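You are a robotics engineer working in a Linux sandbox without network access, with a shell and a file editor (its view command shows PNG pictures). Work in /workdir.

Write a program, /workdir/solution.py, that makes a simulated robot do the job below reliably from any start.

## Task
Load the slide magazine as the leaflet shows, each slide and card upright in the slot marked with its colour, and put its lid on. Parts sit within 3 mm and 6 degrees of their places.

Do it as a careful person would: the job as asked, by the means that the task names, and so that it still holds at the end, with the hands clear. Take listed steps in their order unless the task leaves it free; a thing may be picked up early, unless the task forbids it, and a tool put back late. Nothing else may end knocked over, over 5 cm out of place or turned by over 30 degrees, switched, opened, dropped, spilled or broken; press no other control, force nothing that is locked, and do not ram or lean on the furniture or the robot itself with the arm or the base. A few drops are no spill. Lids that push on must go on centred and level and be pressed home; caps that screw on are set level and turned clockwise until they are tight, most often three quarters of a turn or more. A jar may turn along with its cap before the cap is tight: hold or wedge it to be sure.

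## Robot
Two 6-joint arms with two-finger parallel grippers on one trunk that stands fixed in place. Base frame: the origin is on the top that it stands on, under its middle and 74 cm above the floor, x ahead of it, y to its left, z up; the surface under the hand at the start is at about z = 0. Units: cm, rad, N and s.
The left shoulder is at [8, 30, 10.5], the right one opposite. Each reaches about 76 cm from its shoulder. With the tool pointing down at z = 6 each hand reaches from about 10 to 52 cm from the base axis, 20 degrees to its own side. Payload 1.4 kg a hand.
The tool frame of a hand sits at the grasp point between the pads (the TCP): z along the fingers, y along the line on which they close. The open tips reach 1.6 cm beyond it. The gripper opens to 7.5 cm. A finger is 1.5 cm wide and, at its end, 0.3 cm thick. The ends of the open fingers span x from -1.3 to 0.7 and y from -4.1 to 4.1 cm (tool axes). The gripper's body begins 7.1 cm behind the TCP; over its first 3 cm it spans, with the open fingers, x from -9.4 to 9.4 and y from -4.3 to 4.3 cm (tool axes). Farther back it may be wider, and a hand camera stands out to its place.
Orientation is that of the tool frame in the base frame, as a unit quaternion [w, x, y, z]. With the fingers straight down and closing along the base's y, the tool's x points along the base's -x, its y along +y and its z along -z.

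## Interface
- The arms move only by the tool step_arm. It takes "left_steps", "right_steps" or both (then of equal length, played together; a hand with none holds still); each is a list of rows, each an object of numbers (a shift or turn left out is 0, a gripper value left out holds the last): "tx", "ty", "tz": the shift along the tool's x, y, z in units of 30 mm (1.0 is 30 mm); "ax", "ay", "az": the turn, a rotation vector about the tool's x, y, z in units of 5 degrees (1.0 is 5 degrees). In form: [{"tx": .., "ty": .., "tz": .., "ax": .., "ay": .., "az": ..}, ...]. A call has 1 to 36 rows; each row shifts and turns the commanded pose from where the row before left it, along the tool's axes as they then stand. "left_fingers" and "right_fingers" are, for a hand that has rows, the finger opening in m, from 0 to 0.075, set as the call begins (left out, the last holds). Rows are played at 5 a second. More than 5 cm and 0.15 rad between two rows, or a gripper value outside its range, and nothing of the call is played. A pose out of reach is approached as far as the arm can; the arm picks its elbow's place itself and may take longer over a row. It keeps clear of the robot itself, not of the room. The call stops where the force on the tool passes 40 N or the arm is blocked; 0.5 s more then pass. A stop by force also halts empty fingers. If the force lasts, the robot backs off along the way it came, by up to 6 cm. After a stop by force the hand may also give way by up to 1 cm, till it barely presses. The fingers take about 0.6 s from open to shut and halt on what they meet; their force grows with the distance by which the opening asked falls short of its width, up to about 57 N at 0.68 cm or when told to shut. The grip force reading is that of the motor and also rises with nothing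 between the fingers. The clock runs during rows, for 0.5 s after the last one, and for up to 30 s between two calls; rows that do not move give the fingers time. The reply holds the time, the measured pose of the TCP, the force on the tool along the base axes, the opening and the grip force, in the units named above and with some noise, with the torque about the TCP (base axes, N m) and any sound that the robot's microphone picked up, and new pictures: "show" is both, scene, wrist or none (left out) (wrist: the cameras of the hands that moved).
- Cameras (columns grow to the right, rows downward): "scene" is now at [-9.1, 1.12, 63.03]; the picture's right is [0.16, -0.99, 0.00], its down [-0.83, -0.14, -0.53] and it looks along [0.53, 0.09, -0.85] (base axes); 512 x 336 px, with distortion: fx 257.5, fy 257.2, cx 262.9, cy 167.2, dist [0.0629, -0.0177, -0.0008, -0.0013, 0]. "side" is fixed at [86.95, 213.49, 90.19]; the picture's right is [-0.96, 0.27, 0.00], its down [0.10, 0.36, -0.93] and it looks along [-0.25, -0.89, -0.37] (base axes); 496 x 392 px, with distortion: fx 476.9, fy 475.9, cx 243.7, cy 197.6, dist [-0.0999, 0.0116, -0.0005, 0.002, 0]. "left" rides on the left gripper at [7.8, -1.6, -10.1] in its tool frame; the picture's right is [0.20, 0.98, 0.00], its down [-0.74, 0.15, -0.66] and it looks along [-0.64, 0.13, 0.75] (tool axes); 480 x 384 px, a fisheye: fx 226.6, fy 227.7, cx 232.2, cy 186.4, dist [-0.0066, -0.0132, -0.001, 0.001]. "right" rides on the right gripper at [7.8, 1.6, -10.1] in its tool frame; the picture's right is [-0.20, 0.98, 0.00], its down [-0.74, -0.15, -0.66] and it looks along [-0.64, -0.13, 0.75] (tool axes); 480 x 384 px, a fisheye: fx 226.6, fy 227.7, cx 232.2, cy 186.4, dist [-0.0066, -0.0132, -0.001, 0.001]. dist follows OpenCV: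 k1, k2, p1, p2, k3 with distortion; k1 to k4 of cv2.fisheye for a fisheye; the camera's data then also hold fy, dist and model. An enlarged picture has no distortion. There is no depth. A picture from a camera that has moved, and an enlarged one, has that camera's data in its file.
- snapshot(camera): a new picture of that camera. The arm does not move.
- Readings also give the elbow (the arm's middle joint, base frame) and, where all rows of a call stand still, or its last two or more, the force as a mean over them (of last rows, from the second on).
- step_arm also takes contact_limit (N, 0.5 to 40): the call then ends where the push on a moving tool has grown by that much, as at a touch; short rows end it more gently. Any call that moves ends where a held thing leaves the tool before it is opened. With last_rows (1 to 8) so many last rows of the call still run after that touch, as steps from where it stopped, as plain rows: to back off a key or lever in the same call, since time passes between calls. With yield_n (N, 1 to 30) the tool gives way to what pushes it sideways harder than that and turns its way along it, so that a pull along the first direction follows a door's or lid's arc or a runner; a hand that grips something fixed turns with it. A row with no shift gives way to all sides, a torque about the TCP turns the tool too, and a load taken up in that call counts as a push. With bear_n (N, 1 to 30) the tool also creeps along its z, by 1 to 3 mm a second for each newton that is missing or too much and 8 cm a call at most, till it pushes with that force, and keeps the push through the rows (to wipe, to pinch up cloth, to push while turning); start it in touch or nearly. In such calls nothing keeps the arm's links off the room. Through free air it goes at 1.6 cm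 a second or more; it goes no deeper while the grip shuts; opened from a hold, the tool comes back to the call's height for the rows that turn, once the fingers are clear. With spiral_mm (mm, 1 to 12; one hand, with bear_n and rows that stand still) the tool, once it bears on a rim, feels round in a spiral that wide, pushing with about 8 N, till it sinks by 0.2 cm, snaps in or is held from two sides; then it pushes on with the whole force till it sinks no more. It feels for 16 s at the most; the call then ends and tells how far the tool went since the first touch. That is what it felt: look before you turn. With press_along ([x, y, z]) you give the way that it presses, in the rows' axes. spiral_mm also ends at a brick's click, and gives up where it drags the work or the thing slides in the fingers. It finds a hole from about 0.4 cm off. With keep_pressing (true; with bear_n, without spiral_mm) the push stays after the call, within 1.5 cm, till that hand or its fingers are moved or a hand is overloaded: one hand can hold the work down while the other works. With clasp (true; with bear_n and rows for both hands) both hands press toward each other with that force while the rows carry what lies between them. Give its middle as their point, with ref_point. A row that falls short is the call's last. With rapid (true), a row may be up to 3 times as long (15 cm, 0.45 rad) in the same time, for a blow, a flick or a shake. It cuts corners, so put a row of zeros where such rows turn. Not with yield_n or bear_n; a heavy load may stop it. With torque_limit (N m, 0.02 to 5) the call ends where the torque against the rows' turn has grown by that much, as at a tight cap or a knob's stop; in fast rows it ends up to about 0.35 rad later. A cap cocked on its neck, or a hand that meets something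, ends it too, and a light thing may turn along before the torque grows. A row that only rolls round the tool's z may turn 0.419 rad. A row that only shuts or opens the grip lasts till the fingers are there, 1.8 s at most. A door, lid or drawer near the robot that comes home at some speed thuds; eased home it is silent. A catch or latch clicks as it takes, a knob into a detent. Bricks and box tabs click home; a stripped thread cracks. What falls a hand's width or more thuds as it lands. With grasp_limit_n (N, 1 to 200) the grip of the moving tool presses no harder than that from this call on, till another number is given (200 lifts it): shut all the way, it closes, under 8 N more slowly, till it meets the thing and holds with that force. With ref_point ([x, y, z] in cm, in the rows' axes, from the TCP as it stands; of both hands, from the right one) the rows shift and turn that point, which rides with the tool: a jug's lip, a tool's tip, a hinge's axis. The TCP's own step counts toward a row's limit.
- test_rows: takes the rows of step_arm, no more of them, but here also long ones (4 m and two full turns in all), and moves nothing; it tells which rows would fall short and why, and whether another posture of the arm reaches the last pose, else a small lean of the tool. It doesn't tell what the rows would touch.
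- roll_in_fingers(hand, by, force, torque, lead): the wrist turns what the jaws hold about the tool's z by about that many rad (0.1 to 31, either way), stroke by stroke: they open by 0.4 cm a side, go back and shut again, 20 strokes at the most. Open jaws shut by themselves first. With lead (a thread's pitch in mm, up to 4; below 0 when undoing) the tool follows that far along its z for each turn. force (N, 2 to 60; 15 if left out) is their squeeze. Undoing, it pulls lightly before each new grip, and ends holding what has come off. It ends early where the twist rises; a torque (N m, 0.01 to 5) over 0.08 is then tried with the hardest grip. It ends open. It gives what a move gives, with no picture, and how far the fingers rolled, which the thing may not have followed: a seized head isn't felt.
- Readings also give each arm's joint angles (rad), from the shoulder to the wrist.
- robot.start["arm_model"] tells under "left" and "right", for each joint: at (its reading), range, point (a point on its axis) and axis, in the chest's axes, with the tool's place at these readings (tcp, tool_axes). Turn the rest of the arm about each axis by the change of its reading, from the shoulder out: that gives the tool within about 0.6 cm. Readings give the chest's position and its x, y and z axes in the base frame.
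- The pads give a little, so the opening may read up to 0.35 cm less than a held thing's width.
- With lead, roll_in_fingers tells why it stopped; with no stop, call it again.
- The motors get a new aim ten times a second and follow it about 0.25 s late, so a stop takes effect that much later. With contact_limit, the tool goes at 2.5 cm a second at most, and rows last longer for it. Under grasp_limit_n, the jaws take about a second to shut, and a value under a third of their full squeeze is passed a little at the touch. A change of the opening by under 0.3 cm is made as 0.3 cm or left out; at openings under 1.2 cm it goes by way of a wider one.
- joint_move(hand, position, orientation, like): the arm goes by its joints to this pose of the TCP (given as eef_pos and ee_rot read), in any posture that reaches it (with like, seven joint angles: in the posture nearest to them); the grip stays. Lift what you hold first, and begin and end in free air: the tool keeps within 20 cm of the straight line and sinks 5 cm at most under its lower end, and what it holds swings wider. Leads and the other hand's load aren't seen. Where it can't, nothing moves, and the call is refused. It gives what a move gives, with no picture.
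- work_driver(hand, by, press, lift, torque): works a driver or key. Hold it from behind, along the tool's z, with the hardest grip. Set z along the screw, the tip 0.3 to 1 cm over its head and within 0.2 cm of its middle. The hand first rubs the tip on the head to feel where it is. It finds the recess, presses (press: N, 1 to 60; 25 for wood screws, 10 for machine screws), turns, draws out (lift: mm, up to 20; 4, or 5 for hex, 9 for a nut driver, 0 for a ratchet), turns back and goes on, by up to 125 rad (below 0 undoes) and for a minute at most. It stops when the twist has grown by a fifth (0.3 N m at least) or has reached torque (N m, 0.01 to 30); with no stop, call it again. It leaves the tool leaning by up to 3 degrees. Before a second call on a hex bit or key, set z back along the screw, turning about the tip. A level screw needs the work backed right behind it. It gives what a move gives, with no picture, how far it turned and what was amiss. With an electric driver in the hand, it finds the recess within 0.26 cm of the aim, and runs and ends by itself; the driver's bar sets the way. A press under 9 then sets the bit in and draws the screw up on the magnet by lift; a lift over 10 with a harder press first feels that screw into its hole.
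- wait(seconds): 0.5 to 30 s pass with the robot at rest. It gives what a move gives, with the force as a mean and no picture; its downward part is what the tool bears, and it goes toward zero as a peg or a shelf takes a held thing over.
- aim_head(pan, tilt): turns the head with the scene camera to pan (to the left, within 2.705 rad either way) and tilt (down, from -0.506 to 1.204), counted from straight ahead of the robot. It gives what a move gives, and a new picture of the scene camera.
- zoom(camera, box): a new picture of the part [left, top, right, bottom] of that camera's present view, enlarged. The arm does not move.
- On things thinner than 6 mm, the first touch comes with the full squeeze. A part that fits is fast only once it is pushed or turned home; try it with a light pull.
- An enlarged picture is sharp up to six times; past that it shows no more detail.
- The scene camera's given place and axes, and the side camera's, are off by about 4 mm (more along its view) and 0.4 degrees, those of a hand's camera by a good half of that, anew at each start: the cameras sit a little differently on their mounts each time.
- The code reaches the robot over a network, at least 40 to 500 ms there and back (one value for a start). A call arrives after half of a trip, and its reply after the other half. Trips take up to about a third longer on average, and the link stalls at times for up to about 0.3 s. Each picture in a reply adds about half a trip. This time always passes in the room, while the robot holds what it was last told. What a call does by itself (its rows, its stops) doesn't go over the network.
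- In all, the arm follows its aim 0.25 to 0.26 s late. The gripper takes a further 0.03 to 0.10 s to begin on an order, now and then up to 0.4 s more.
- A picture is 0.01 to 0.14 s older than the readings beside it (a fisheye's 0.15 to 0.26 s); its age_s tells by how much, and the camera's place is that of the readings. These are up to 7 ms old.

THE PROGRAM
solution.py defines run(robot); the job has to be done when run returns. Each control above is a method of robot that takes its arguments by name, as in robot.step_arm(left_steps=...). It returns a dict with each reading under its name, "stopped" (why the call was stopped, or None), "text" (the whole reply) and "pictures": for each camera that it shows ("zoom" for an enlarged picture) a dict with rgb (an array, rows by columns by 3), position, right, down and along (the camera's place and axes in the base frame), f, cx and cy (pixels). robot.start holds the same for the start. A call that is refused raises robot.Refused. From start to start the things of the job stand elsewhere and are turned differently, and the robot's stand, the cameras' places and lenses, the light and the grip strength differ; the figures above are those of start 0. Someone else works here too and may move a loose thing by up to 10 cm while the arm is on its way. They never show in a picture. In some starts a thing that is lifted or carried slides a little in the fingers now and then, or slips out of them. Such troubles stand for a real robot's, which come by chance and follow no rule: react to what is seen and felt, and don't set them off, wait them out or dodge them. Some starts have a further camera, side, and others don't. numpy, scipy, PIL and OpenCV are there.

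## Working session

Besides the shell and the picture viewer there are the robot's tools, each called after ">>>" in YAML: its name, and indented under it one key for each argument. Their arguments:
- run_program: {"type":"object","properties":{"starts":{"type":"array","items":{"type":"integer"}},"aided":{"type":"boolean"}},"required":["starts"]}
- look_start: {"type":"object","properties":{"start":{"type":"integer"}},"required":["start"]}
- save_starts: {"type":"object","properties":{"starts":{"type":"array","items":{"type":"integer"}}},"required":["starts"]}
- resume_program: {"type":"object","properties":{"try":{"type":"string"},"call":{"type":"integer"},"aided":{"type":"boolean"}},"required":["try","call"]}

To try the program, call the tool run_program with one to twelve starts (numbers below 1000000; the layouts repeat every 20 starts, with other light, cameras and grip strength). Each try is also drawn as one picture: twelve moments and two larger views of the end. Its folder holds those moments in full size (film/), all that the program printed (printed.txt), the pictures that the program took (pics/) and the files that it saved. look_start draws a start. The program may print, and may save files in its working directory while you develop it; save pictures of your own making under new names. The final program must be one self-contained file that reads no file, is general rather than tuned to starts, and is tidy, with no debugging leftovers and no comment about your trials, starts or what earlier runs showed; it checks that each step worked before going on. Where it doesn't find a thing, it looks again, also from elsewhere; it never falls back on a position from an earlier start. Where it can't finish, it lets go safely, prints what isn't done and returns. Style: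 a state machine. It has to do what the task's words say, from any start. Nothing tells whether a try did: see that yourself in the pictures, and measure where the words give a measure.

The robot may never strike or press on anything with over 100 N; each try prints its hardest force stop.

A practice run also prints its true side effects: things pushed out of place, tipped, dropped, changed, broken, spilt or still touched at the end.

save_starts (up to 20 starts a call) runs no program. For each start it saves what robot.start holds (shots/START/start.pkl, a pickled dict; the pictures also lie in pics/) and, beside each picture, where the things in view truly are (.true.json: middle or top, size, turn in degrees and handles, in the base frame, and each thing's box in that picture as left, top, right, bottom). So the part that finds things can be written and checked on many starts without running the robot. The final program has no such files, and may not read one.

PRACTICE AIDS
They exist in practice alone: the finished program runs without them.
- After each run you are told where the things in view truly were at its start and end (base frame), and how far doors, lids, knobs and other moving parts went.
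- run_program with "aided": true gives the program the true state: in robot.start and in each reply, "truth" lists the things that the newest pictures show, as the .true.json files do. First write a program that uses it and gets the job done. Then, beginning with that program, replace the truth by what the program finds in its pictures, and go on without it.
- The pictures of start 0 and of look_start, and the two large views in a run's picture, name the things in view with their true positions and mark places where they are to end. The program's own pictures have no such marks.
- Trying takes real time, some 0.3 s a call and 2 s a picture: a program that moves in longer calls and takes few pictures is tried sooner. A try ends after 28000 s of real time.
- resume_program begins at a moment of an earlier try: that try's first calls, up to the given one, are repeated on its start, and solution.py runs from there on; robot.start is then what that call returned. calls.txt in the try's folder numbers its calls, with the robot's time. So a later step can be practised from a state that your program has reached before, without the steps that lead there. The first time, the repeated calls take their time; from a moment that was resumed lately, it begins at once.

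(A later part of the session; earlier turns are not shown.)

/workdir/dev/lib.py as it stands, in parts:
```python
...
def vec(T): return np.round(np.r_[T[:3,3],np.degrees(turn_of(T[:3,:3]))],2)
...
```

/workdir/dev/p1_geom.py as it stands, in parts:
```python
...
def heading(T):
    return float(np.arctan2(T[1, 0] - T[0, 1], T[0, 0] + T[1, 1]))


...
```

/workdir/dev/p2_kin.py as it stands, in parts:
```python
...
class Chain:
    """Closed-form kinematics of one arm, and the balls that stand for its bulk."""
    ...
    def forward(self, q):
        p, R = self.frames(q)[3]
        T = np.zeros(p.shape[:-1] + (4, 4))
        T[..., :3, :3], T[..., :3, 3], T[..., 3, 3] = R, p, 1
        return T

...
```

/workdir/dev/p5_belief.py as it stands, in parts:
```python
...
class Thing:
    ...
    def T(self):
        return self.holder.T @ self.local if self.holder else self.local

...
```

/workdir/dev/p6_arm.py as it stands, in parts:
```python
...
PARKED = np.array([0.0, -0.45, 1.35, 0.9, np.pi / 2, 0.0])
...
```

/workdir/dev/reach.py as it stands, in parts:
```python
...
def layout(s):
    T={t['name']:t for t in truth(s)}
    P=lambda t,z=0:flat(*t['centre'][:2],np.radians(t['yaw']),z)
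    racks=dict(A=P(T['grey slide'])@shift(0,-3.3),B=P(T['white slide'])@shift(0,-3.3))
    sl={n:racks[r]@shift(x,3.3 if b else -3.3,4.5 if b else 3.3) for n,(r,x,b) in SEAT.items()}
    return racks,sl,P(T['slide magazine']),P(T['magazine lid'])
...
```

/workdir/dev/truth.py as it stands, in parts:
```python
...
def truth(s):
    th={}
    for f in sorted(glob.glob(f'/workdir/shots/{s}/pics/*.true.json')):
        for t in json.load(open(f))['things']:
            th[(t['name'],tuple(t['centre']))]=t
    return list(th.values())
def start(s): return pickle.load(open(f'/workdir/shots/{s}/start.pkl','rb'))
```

```bash
cd /workdir/dev; for f in lib.py mock0.py reach.py e4.py e6.py devlog.py sh.py; do echo "#### $f"; cat $f; done; ls ../shots ../runs
```

```text
#### lib.py
import os,glob,json,pickle,sys
D0=os.path.dirname(os.path.abspath(__file__)) if '__file__' in globals() else '/workdir/dev'
for _f in sorted(glob.glob('/workdir/dev/p[0-9]*.py')): exec(compile(open(_f).read(),_f,'exec'))
from mont import mont
from truth import truth,start
def rundir(run): return glob.glob(f'/workdir/runs/{run:03d}_*')[0]
def load(run,n):
    f=glob.glob(f'{rundir(run)}/pics/{n:03d}_*.png')[0]
    c=json.load(open(f[:-3]+'json'));c['rgb']=cv2.imread(f)[...,::-1].copy();return Picture(c)
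def draw(F,T,s=2,im=None,col=(0,255,0)):
    if im is None: im=cv2.resize(F.picture.rgb[...,::-1],None,fx=s,fy=s,interpolation=cv2.INTER_CUBIC)
    e,span,n=F.pieces(T);uv=F.picture.pixels(apply(T,e[:,:3]))
    for a,b in zip(uv-span*.7,uv+span*.7):
        cv2.line(im,tuple(np.round(((a+.5)*s-.5)*16).astype(int).tolist()),tuple(np.round(((b+.5)*s-.5)*16).astype(int).tolist()),col,1,cv2.LINE_AA,4)
    return im
MARKS='brown grey pink green purple orange card black teal red white blue yellow card'.split()
def vec(T): return np.round(np.r_[T[:3,3],np.degrees(turn_of(T[:3,:3]))],2)
np.set_printoptions(suppress=True,linewidth=170)
#### mock0.py
import sys
from lib import *
class Mock:
    class Refused(Exception): pass
    def __init__(s,n):
        s.start=start(n);s.C={h:Chain(s.start,h) for h in('left','right')};s.q={h:np.array(s.start[h+'_joint angles'])[JOINTS] for h in s.C};s.o={h:7.5 for h in s.C};s.t=truth(n)
    def rep(s):
        r=dict(stopped=None,truth=s.t)
        for h in s.C: r.update({h+'_joint angles':np.insert(s.q[h],2,0),h+'_opening':s.o[h],h+'_gripper_force':0,h+'_ft_force':[0,0,0]})
        return r
    def joint_move(s,**k): return s.rep()
    wait=joint_move
    def step_arm(s,**k):
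        for h,C in s.C.items():
            T=C.forward(s.q[h])
            for r in k.get(h+'_steps',[]):
                v=np.array(list(r.values()))*ROW_UNITS;assert np.linalg.norm(v[:3])<5 and np.linalg.norm(v[3:])<.15;T=T@twist(v)
            s.q[h],room=C.inverse(T);assert room>0
        return s.rep()
    def aim_head(s,**k): return s.snapshot('scene')
    def snapshot(s,camera): return dict(s.rep(),pictures={camera:s.start['pictures'][camera]})
    def zoom(s,camera,box):
        p=dict(s.start['pictures'][camera])
        if camera in s.C:
            T=s.C[camera].forward(s.q[camera])@s.C[camera].camera;p.update(position=T[:3,3],right=T[:3,0],down=T[:3,1],along=T[:3,2])
        return dict(pictures=dict(zoom=p),truth=s.t)
if __name__=='__main__':
    exec(open('../solution.py').read());Belief.learn=lambda *a:None;run(Mock(int(sys.argv[1])))
#### reach.py
from lib import *
from truth import *
RORDER='brown grey pink green purple orange cardA black teal red white blue yellow cardB'.split()
SEAT=dict(brown=('A',12,0),green=('A',4,0),cardA=('A',-4,0),orange=('A',-12,0),pink=('A',8,1),grey=('A',0,1),red=('A',-8,1),black=('B',-12,0),yellow=('B',-4,0),blue=('B',4,0),cardB=('B',12,0),teal=('B',-8,1),white=('B',0,1),purple=('B',8,1))
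def layout(s):
    T={t['name']:t for t in truth(s)}
    P=lambda t,z=0:flat(*t['centre'][:2],np.radians(t['yaw']),z)
    racks=dict(A=P(T['grey slide'])@shift(0,-3.3),B=P(T['white slide'])@shift(0,-3.3))
    sl={n:racks[r]@shift(x,3.3 if b else -3.3,4.5 if b else 3.3) for n,(r,x,b) in SEAT.items()}
    return racks,sl,P(T['slide magazine']),P(T['magazine lid'])
def grasp(th,gx,depth=1.0):
    R=turn([0,th,0])@np.diag([1.,-1,-1])
    return pose(R,np.array([gx,0,2.5-depth])-R@[0,0,TIP])
def clear(C,q,op,boxes):
    c,r=C.balls(q,C.hand_balls(op))
    d=c[...,2]-r
    d[...,:2]=9
    for b in boxes: d=np.minimum(d,b.distance(c)-r)
    return d.min(-1)
def rng(a,ok):
    return f'{a[ok].min():.0f}..{a[ok].max():.0f}' if ok.any() else '-'
if __name__=='__main__':
  ths=np.arange(-40,91,2.5)
  for s in range(19):
    st=start(s);racks,sl,mag,lid=layout(s)
    Cs={h:Chain(st,h) for h in('left','right')}
    fixed=[Box.spanning([-15,-4.6,0],[15,4.6,2]).at(r) for r in racks.values()]+[Box.spanning([-15,2.3,0],[15,4.3,3.2]).at(r) for r in racks.values()]
    fixed+=[Box.spanning([-3.4,-5.6,0],[3.4,7.2,3.8]).at(mag),Box.spanning([-3.3,-6.4,0],[3.3,6.4,6.5]).at(lid),Box.spanning([-4.5,-4.5,0],[4.5,4.5,6]),Box(pose(turn([0,-.2,0]),(-6,0,30)),[2.5,2.5,31])]
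    out=[]
    for k,n in enumerate(ORDER):
        boxes=fixed+[Box(sl[m],[2.5,.15,2.5]) for m in ORDER[k+1:]]
        txt=[];direct=[]
        for h,C in Cs.items():
            pick=np.zeros(len(ths),bool);place=pick.copy()
            G=np.array([grasp(np.radians(t),np.clip(t/30,0,1.5)) for t in ths])
            for F in (np.eye(4),HALF_TURN):
                for tgt,acc in ((sl[n],pick),(mag@shift(0,6-.8*k,5.2),place)):
                    ok=np.ones(len(ths),bool)
                    for dz in (0,3):
                        q,room=C.inverse(shift(0,0,dz)@tgt@F@G)
                        ok&=(room>0.08)&(clear(C,q,1.5,boxes)>0.3)
                    acc|=ok
            txt.append(h[0]+' pick '+rng(ths,pick)+' place '+rng(ths,place))
            if (pick&place).any(): direct.append(np.abs(ths[pick&place]).min())
        out.append(f'{n}:{min(direct):.0f}' if direct else f'\n     !!{n} {txt}\n')
    print(s,' '.join(out))
#### e4.py
def zoom_box(pic, X, margin):
    t=X[:,:2]/X[:,2:]
    lo,hi=t.min(0)-margin,t.max(0)+margin
    mid,half=(lo+hi)/2,(hi-lo).max()/2
    want=np.r_[mid-half,mid+half]
    aim=want.copy()
    for _ in range(8):
        m=(aim[:2]+aim[2:])/2
        e=pic.pixels(np.array([[aim[0],m[1],1],[m[0],aim[1],1],[aim[2],m[1],1],[m[0],aim[3],1]]))
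        box=np.clip([e[0,0],e[1,1],e[2,0],e[3,1]],0,[pic.width,pic.height]*2)
        r=pic.rays(grid(box[::2],box[1::2]));r=r[:,:2]/np.maximum(r[:,2:],0.2)
        aim+=0.6*(want-np.r_[r.min(0),r.max(0)])
    return [int(round(v)) for v in box]
def grasp(th,gx,depth=1.0):
    R=turn([0,th,0])@np.diag([1.,-1,-1])
    return pose(R,np.array([gx,0,2.5-depth])-R@[0,0,TIP])
MARKS='brown grey pink green purple orange card black teal red white blue yellow card'.split()
def vec(T): return np.round(np.r_[T[:3,3],np.degrees(turn_of(T[:3,:3]))],2)
shots={}
def run(robot):
    try: run2(robot)
    finally: _pickle.dump(shots,open('shots.pkl','wb'))
def run2(robot):
    np.set_printoptions(suppress=True,linewidth=170)
    st=robot.start
    B=Belief();arms={h:Arm(robot,h,B) for h in('left','right')}
    for a in arms.values():
        a.sync();a.go(shift(0,0,1)@a.T)
        a.follow(np.linspace(a.q,np.r_[a.q[0],PARKED[1:]],20))
    r=robot.snapshot(camera='scene');sc=Picture(r['pictures']['scene']);shots['scene']=r['pictures']['scene']
    T={t['name']:t for t in r['truth']}
    P=lambda t,z=0:flat(*t['centre'][:2],np.radians(t['yaw']),z)
    racks=dict(A=P(T['grey slide'])@shift(0,-3.3),B=P(T['white slide'])@shift(0,-3.3));M=P(T['slide magazine']);L=P(T['magazine lid'])
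    def szoom(name,X):
        u=sc.project(X);lo,hi=u.min(0)-4,u.max(0)+4
        shots[name]=robot.zoom(camera='scene',box=[int(max(lo[0],0)),int(max(lo[1],0)),int(min(hi[0],511)),int(min(hi[1],335))])['pictures']['zoom']
    for n,R in racks.items(): szoom('rack'+n,apply(R,grid([-15,15],[-5,5],[0,7])))
    szoom('mag',apply(M,grid([-6,6],[-9,9],[0,4])));szoom('lid',apply(L,grid([-4,4],[-7,7],[0,7])))
    shots['truth']=(racks,M,L,T)
    h='left' if M[1,3]>0 else 'right';a=arms[h];fish=Picture(st['pictures'][h])
    mag=Thing(B,'mag',magazine_shape(MARKS),M,spread_of([.1,.1,.01],[.05,.05,.5]))
    def zoom(name,X,margin=0.03):
        r=robot.zoom(camera=h,box=zoom_box(fish,apply(inv(a.eye),X),margin));old=a.read;a.read=a.chain.inverse(Picture(r["pictures"]["zoom"]).T@inv(a.chain.camera))[0];name[-1]=="4" and print("creep",np.round((a.read-old)*1000,1))
        shots[name]=dict(r['pictures']['zoom'],eye=a.eye,opening=a.opening,tool=a.T,truth=r.get('truth'));return Picture(r['pictures']['zoom'])
    def see(name):
        p=zoom(name,apply(mag.T,grid([-5,5],[-7,7],[1.5])))
        ex=B.expect(a.keys+mag.keys,lambda:inv(a.eye)@mag.T)
        m=Fitter(p,mag.shape,ex[0],[a.held] if a.held else []).find(ex[2]*1.5);B.learn((ex[0],ex[1],ex[2]*1.5),m)
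        print(name,round(m.score,2),vec(inv(ex[0])@m.T),np.round(np.sqrt(np.diag(ex[2]))[:3],2))
    def best(X,ths,gx=0):
        c=[(abs(a.solve(X@F@grasp(np.radians(t),gx))[0][5])*3+abs(t),t,F) for t in ths for F in(np.eye(4),HALF_TURN) if a.solve(X@F@grasp(np.radians(t),gx))[1]>0.12]
        c=min(c,key=lambda v:v[0]);return c[1],c[2]
    def joint(T): a.follow(np.linspace(a.q,a.solve(T)[0],30))
    def over(X,ths):
        t,F=best(X,ths);T=X@F@grasp(np.radians(t),0);joint(T);return T
    over(M@shift(0,0,12),range(0,60,5));see('m0')
    for o in (7.5,5,3,1.2,0):
        a.grip(o,4);zoom(f'f{o}',apply(a.T,grid([-1,1],[-4.5,4.5],[1.6,-3])))
    a.grip(2.5)
    over(M@shift(0,0,11),range(35,60,5));see('m1')
    over(L@flat(0,0,np.pi/2,12),range(0,70,5));zoom('l0',apply(L,grid([-3.3,3.3],[-6.4,6.4],[0,7])))
    over(L@flat(0,0,np.pi/2+.5,13),range(30,70,5));zoom('l1',apply(L,grid([-3.3,3.3],[-6.4,6.4],[0,7])))
    for i,(n,k) in enumerate((('brown',0),('teal',1))):
        S=P(T[n+' slide'],T[n+' slide']['centre'][2]);slot=lambda:mag.T@shift(0,slot_y(k),FLOOR+2.5)
        t=max(best(shift(0,0,4)@S,range(0,60,5))[0],best(shift(0,0,4)@slot(),range(0,60,5))[0])
        G=best(shift(0,0,4)@S,[t])[1]@grasp(np.radians(t),0);G2=best(shift(0,0,4)@slot(),[t])[1]@grasp(np.radians(t),0)
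        q=a.solve(shift(0,0,3.5)@S@G)[0];up=(a.q+q)/2+[0,-.15,0,0,0,0]
        a.follow(np.vstack([np.linspace(a.q,up,15),np.linspace(up,q,15)]),opening=2.5)
        zoom(n+'0',apply(S,grid([-5,5],[-3,3],[-3,3])))
        a.go(S@G);print(n,t,'miss',a.settle(S@G,within=.1))
        zoom(n+'1',apply(S,grid([-5,5],[-3,3],[-3,3])))
        a.grip(0,5,grasp_limit_n=20);print('grip',a.opening,a.reply[h+'_gripper_force'])
        a.go(shift(0,0,4)@a.T);zoom(n+'2',apply(a.T@inv(G),grid([-3,3],[-1,1],[-3,3])))
        q=a.solve(shift(0,0,4)@slot()@G2)[0];up=(a.q+q)/2+[0,-.15,0,0,0,0]
        a.follow(np.vstack([np.linspace(a.q,up,15),np.linspace(up,q,15)]))
        see(n+'3')
        tip=inv(G2)[:3]@[0,0,-2.5,1]
        for z in (3.5,3.0,2.6):
            W=shift(0,0,z)@slot()@G2
            for it in range(3):
                a.go(W);print('  z',z,np.round(apply(inv(slot()),apply(a.T,tip))-[0,0,z-2.5],2),np.round((a.aim-a.read)*1000))
        see(n+'4')
        a.go(shift(0,0,1.1)@slot()@G2,speed=.5);print('in',vec(inv(slot())@a.T@inv(G2)),a.reply[h+'_ft_force'])
        see(n+'5')
        a.grip(1.2,3);a.go(shift(0,0,3)@a.T);see(n+'6')
        print([t for t in shots[n+'6']['truth'] or [] if n in t['name']])
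    print(np.round(B[a.keys[0]],4),np.round(a.lag*1000))
#### e6.py
def run(robot):
    c=Cell(robot);shots={}
    for a in c.arms: c.park(a)
    shots['wide']=w=c.head.picture();got=[];avoid=[]
    for n,shape,kw in(('leaflet',leaflet_shape(),dict(margin=0)),('mag',magazine_shape(),{}),('rack',rack_shape(SEATS),{}),('rack2',rack_shape(SEATS),{}),('lid',lid_shape(),dict(yaw=25))):
        T,p=c.seek(n,shape,c.head,w if c.head.wide is w else c.head.picture(),(0.45,0.4),avoid=avoid,**kw)
        if T is not None: shots[n]=(T,p,c.head.eye);avoid+=[b.at(T) for b in shape.boxes[:1]]
    _pickle.dump({k:(v.__dict__ if k=='wide' else (v[0],v[1].__dict__,v[2])) for k,v in shots.items()},open('shots.pkl','wb'))
#### devlog.py


# ---- dev logging
import pickle as _pickle
class _Rec:
    def __init__(s,robot):
        s._r=robot;s.start=robot.start;s.Refused=robot.Refused;s.log=[];s.n=0
    def __getattr__(s,name):
        f=getattr(s._r,name)
        def call(**kw):
            r=f(**kw);s.n+=1
            s.last=r
            s.log.append((name,kw,{k:v for k,v in r.items() if k not in('pictures','text')}))
            return r
        return call
#### sh.py
import sys
from lib import *
def shots(run): return pickle.load(open(rundir(run)+'/shots.pkl','rb'))
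if __name__=='__main__':
    S=shots(int(sys.argv[1]))
    mont([cv2.putText(np.ascontiguousarray(S[k]['rgb'][...,::-1]),k,(3,16),0,.55,(255,0,255),2) for k in sys.argv[4:]],int(sys.argv[2]),'/workdir/v/a.png',float(sys.argv[3]))
../runs:
002_start0
003_start0
004_start0
005_start0
005_start7
006_start8
007_start8
008_start8
009_start8
010_start8
011_start8
012_start13
012_start17
012_start2
012_start4
012_start9

../shots:
0
1
10
11
12
13
14
15
16
17
18
2
3
4
5
6
7
8
9
```

View /workdir/start0/pics/000_scene.png

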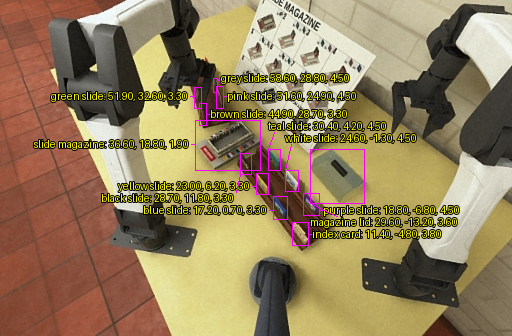

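```bash
cd /workdir/dev; cat truth.py mont.py; python3 sh.py 9 3 0.8 brown0 brown1 brown2 teal3 teal4 teal5 teal6 l0 l1; python3 -c "
from lib import *
for t in truth(0): print(t)
"
```

```text
import json,glob,pickle,numpy as np
def truth(s):
    th={}
    for f in sorted(glob.glob(f'/workdir/shots/{s}/pics/*.true.json')):
        for t in json.load(open(f))['things']:
            th[(t['name'],tuple(t['centre']))]=t
    return list(th.values())
def start(s): return pickle.load(open(f'/workdir/shots/{s}/start.pkl','rb'))
import sys,cv2,numpy as np
def mont(ims,cols,out,scale=1):
    h=max(i.shape[0] for i in ims);w=max(i.shape[1] for i in ims)
    ims=[cv2.copyMakeBorder(i,0,h-i.shape[0],0,w-i.shape[1],0) for i in ims]
    while len(ims)%cols: ims.append(ims[0]*0)
    g=np.vstack([np.hstack(ims[r:r+cols]) for r in range(0,len(ims),cols)])
    if scale!=1: g=cv2.resize(g,None,fx=scale,fy=scale,interpolation=cv2.INTER_AREA if scale<1 else cv2.INTER_CUBIC)
    cv2.imwrite(out,g)
if __name__=='__main__':
    import glob
    d,cols,scale=sys.argv[1],int(sys.argv[2]),float(sys.argv[3])
    ims=[]
    for n in sys.argv[4:]:
        for f in sorted(glob.glob(f'{d}/pics/{int(n):03d}_*.png')):
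            ims.append(cv2.putText(cv2.imread(f),n,(3,16),0,0.55,(255,0,255),2))
    mont(ims,cols,'/workdir/v/a.png',scale)
{'name': 'slide magazine', 'centre': [36.6, 18.8, 1.9], 'size': [10.8, 16.5, 3.8], 'yaw': -133.0, 'tilt': 0, 'foot_top_z': [0.0, 3.8], 'box': [214, 204, 257, 223]}
{'name': 'index card', 'centre': [11.4, -4.8, 3.8], 'size': [5.0, 0.3, 5.9], 'yaw': -136.0, 'tilt': 0, 'foot_top_z': [0.8, 6.7], 'box': [268, 180, 274, 190]}
{'name': 'yellow slide', 'centre': [23.0, 6.2, 3.3], 'size': [5.0, 0.3, 5.0], 'yaw': -136.0, 'tilt': 0, 'foot_top_z': [0.8, 5.8], 'box': [253, 190, 258, 200]}
{'name': 'blue slide', 'centre': [17.2, 0.7, 3.3], 'size': [5.0, 0.3, 5.0], 'yaw': -136.0, 'tilt': 0, 'foot_top_z': [0.8, 5.8], 'box': [261, 185, 266, 195]}
{'name': 'white slide', 'centre': [24.6, -1.3, 4.5], 'size': [5.0, 0.3, 5.0], 'yaw': -136.0, 'tilt': 0, 'foot_top_z': [2.0, 7.0], 'box': [245, 183, 251, 193]}
{'name': 'red slide', 'centre': [65.6, 32.6, 4.5], 'size': [5.0, 0.3, 5.0], 'yaw': -151.0, 'tilt': 0, 'foot_top_z': [2.0, 7.0], 'box': [171, 219, 182, 232]}
{'name': 'teal slide', 'centre': [30.4, 4.2, 4.5], 'size': [5.0, 0.3, 5.0], 'yaw': -136.0, 'tilt': 0, 'foot_top_z': [2.0, 7.0]}
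{'name': 'black slide', 'centre': [28.7, 11.8, 3.3], 'size': [5.0, 0.3, 5.0], 'yaw': -136.0, 'tilt': 0, 'foot_top_z': [0.8, 5.8], 'box': [245, 195, 251, 206]}
{'name': 'index card', 'centre': [58.9, 36.5, 3.8], 'size': [5.0, 0.3, 5.9], 'yaw': -151.0, 'tilt': 0, 'foot_top_z': [0.8, 6.7], 'box': [188, 222, 199, 236]}
{'name': 'orange slide', 'centre': [65.9, 40.3, 3.3], 'size': [5.0, 0.3, 5.0], 'yaw': -151.0, 'tilt': 0, 'foot_top_z': [0.8, 5.8], 'box': [173, 230, 183, 243]}
{'name': 'purple slide', 'centre': [18.8, -6.8, 4.5], 'size': [5.0, 0.3, 5.0], 'yaw': -136.0, 'tilt': 0, 'foot_top_z': [2.0, 7.0], 'box': [253, 178, 258, 188]}
{'name': 'green slide', 'centre': [51.9, 32.6, 3.3], 'size': [5.0, 0.3, 5.0], 'yaw': -151.0, 'tilt': 0, 'foot_top_z': [0.8, 5.8], 'box': [204, 218, 213, 230]}
{'name': 'pink slide', 'centre': [51.6, 24.9, 4.5], 'size': [5.0, 0.3, 5.0], 'yaw': -151.0, 'tilt': 0, 'foot_top_z': [2.0, 7.0], 'box': [201, 209, 210, 220]}
{'name': 'grey slide', 'centre': [58.6, 28.8, 4.5], 'size': [5.0, 0.3, 5.0], 'yaw': -151.0, 'tilt': 0, 'foot_top_z': [2.0, 7.0], 'box': [187, 214, 196, 226]}
{'name': 'brown slide', 'centre': [44.9, 28.7, 3.3], 'size': [5.0, 0.3, 5.0], 'yaw': -151.0, 'tilt': 0, 'foot_top_z': [0.8, 5.8], 'box': [218, 213, 227, 224]}
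{'name': 'magazine lid', 'centre': [29.6, -13.2, 3.6], 'size': [6.6, 12.7, 7.2], 'yaw': 132.0, 'tilt': 0, 'foot_top_z': [0.0, 7.2], 'box': [221, 176, 245, 192]}
```

View /workdir/v/a.png

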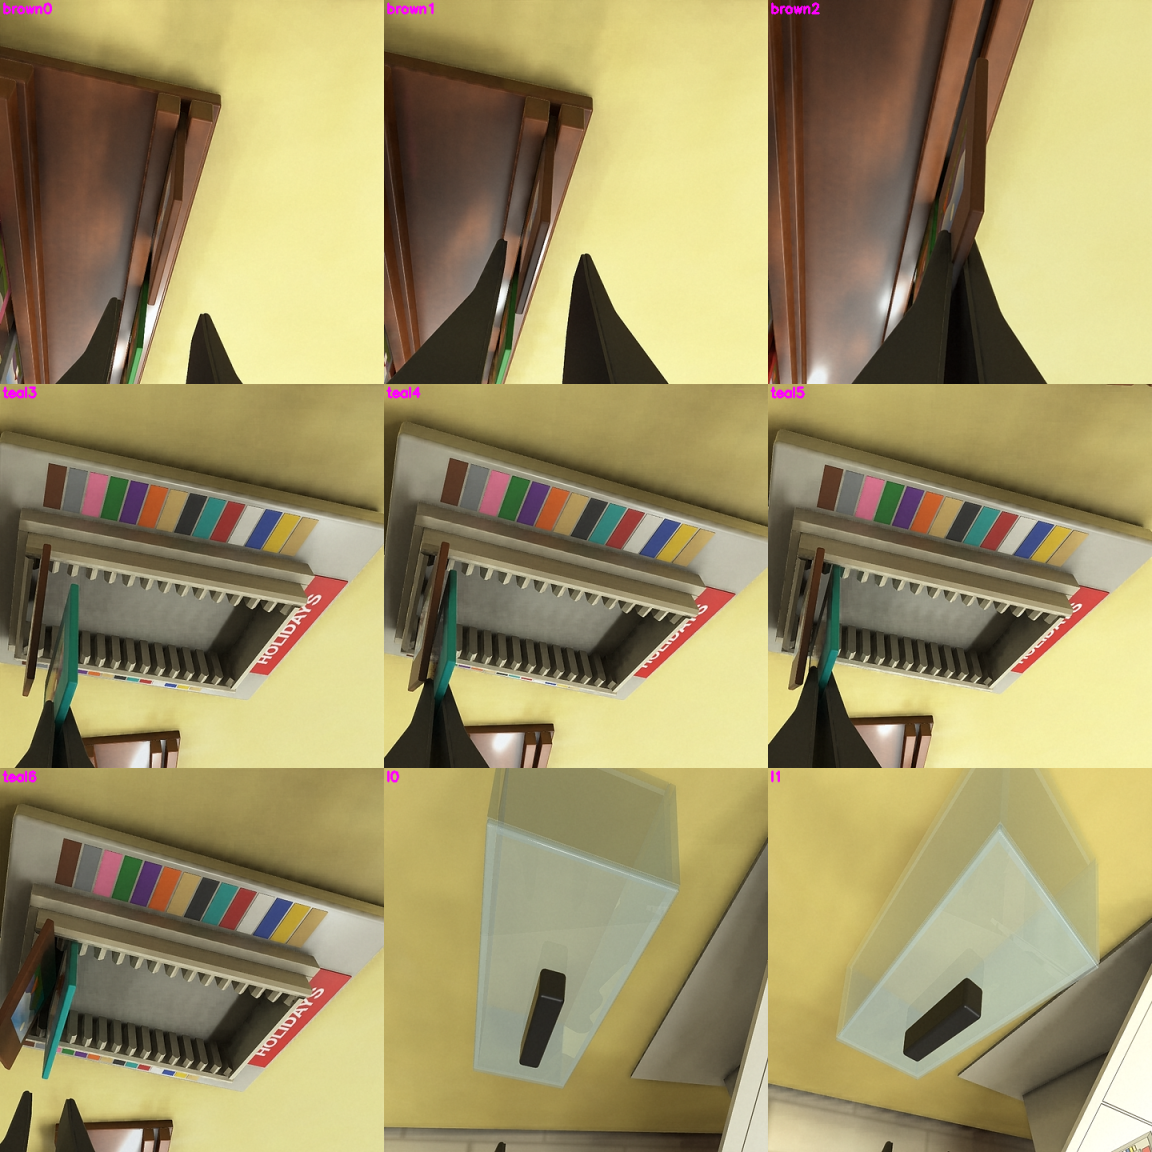

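```bash
cd /workdir/dev; cat > t3.py <<'EOF'
from reach import *
for s in range(19):
    racks,sl,mag,lid=layout(s)
    f=lambda T:f'({T[0,3]:5.1f},{T[1,3]:5.1f},{np.degrees(heading(T)):5.0f})'
    print(s,'mag',f(mag),'A',f(racks['A']),'B',f(racks['B']),'lid',f(lid), 'side' in start(s)['pictures'])
C=Chain(start(0),'left');print(vec(C.forward(PARKED)),C.limits.T)
print([k for k in start(0)])
EOF
python3 t3.py; tail -5 ../runs/009_start8/calls.txt; ls ../runs/009_start8
```

```text
0 mag ( 36.6, 18.8, -133) A ( 57.0, 31.7, -151) B ( 22.3,  1.1, -136) lid ( 29.6,-13.2,  132) True
1 mag ( 32.6, 24.2,   40) A ( 60.0, 32.7, -130) B ( 18.1,  0.5, -139) lid ( 29.2,-14.4,   41) True
2 mag ( 23.0, 29.5,  -85) A ( 19.8, 54.1, -118) B ( 17.5,  5.9, -116) lid ( 38.9,  4.7, -130) True
3 mag ( 41.3, 15.3, -135) A ( 52.3, 37.7, -146) B ( 20.9,  3.3, -128) lid ( 33.2,-12.9, -160) True
4 mag ( 30.3,-26.6,  -37) A ( 18.1, -0.1,  -38) B ( 47.6,-46.2,  -35) lid ( 62.9,-34.3,   98) True
5 mag ( 34.8,-21.5,  -38) A ( 20.6, -2.2,  -38) B ( 49.1,-45.7,  -46) lid ( 66.1,-38.8,   30) True
6 mag ( 40.2, 16.1, -140) A ( 60.5, 34.2, -136) B ( 23.3,  0.9, -135) lid ( 32.3,-20.5,  -92) True
7 mag ( 37.3,-20.7,  -48) A ( 18.3,  0.9,  -34) B ( 53.2,-38.9,  -38) lid ( 64.6,-32.1,   47) True
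8 mag ( 41.4, 16.8, -136) A ( 55.6, 40.4, -116) B ( 22.0,  1.3, -126) lid ( 36.8,-15.4, -155) True
9 mag ( 42.5,-14.6,  -53) A ( 21.5, -0.2,  -32) B ( 60.8,-33.1,  -49) lid ( 44.7,-38.8, -141) True
10 mag ( 30.7, 31.5, -131) A ( 63.4, 32.0, -122) B ( 21.9,  4.2, -133) lid ( 32.4,-13.6,  -72) True
11 mag ( 39.3, 17.6, -130) A ( 61.6, 29.8, -145) B ( 18.2, -0.0, -129) lid ( 33.6,-14.1,  -21) True
12 mag ( 39.2, 17.7, -130) A ( 53.8, 36.5, -137) B ( 20.6, -0.2, -123) lid ( 26.5,-14.7,  145) True
13 mag ( 13.7, -5.4,  178) A ( 31.0, 19.5, -111) B ( 28.8,-28.4,  -89) lid ( 49.8,-41.4,  -84) True
14 mag ( 43.5, 13.9, -129) A ( 52.4, 38.3, -113) B ( 21.1,  3.0, -134) lid ( 36.0,-16.9,  109) True
15 mag ( 39.7, 16.4, -142) A ( 55.0, 37.6, -121) B ( 20.1, -1.2, -123) lid ( 31.9,-12.4, -150) True
16 mag ( 37.9, 18.8, -142) A ( 61.8, 30.8, -123) B ( 22.3, -1.4, -130) lid ( 32.3,-16.2, -175) True
17 mag ( 20.0,-20.9, -138) A ( 25.9, -3.4,  -31) B ( 50.7,-40.4,  -16) lid ( 74.1,-30.0,   86) True
18 mag ( 35.2, 13.1, -137) A ( 47.1, 39.9, -126) B ( 14.9, -1.4, -134) lid ( 24.7,-15.4,   79) True
[ 34.39  30.02  44.45   0.   103.13   0.  ] [[-2.58309 -1.53589  0.03491 -1.53589  0.03491 -2.05949]
 [ 3.01942  2.05949  3.05433  1.53589  3.10669  2.05949]]
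['stopped', 'text', 'clock', 'left_eef_pos', 'left_ee_rot', 'left_ft_force', 'left_wrist_torque', 'left_opening', 'left_gripper_force', 'left_joint angles', 'left_elbow', 'right_eef_pos', 'right_ee_rot', 'right_ft_force', 'right_wrist_torque', 'right_opening', 'right_gripper_force', 'right_joint angles', 'right_elbow', 'chest position', 'chest axes', 'head pan, tilt', 'pictures', 'arm_model']
74 94.3 s step_arm
75 94.4 s zoom
76 96.2 s step_arm
77 98.0 s step_arm
78 98.1 s zoom
calls.txt
film
film.png
pics
printed.txt
shots.pkl
solution.py
```

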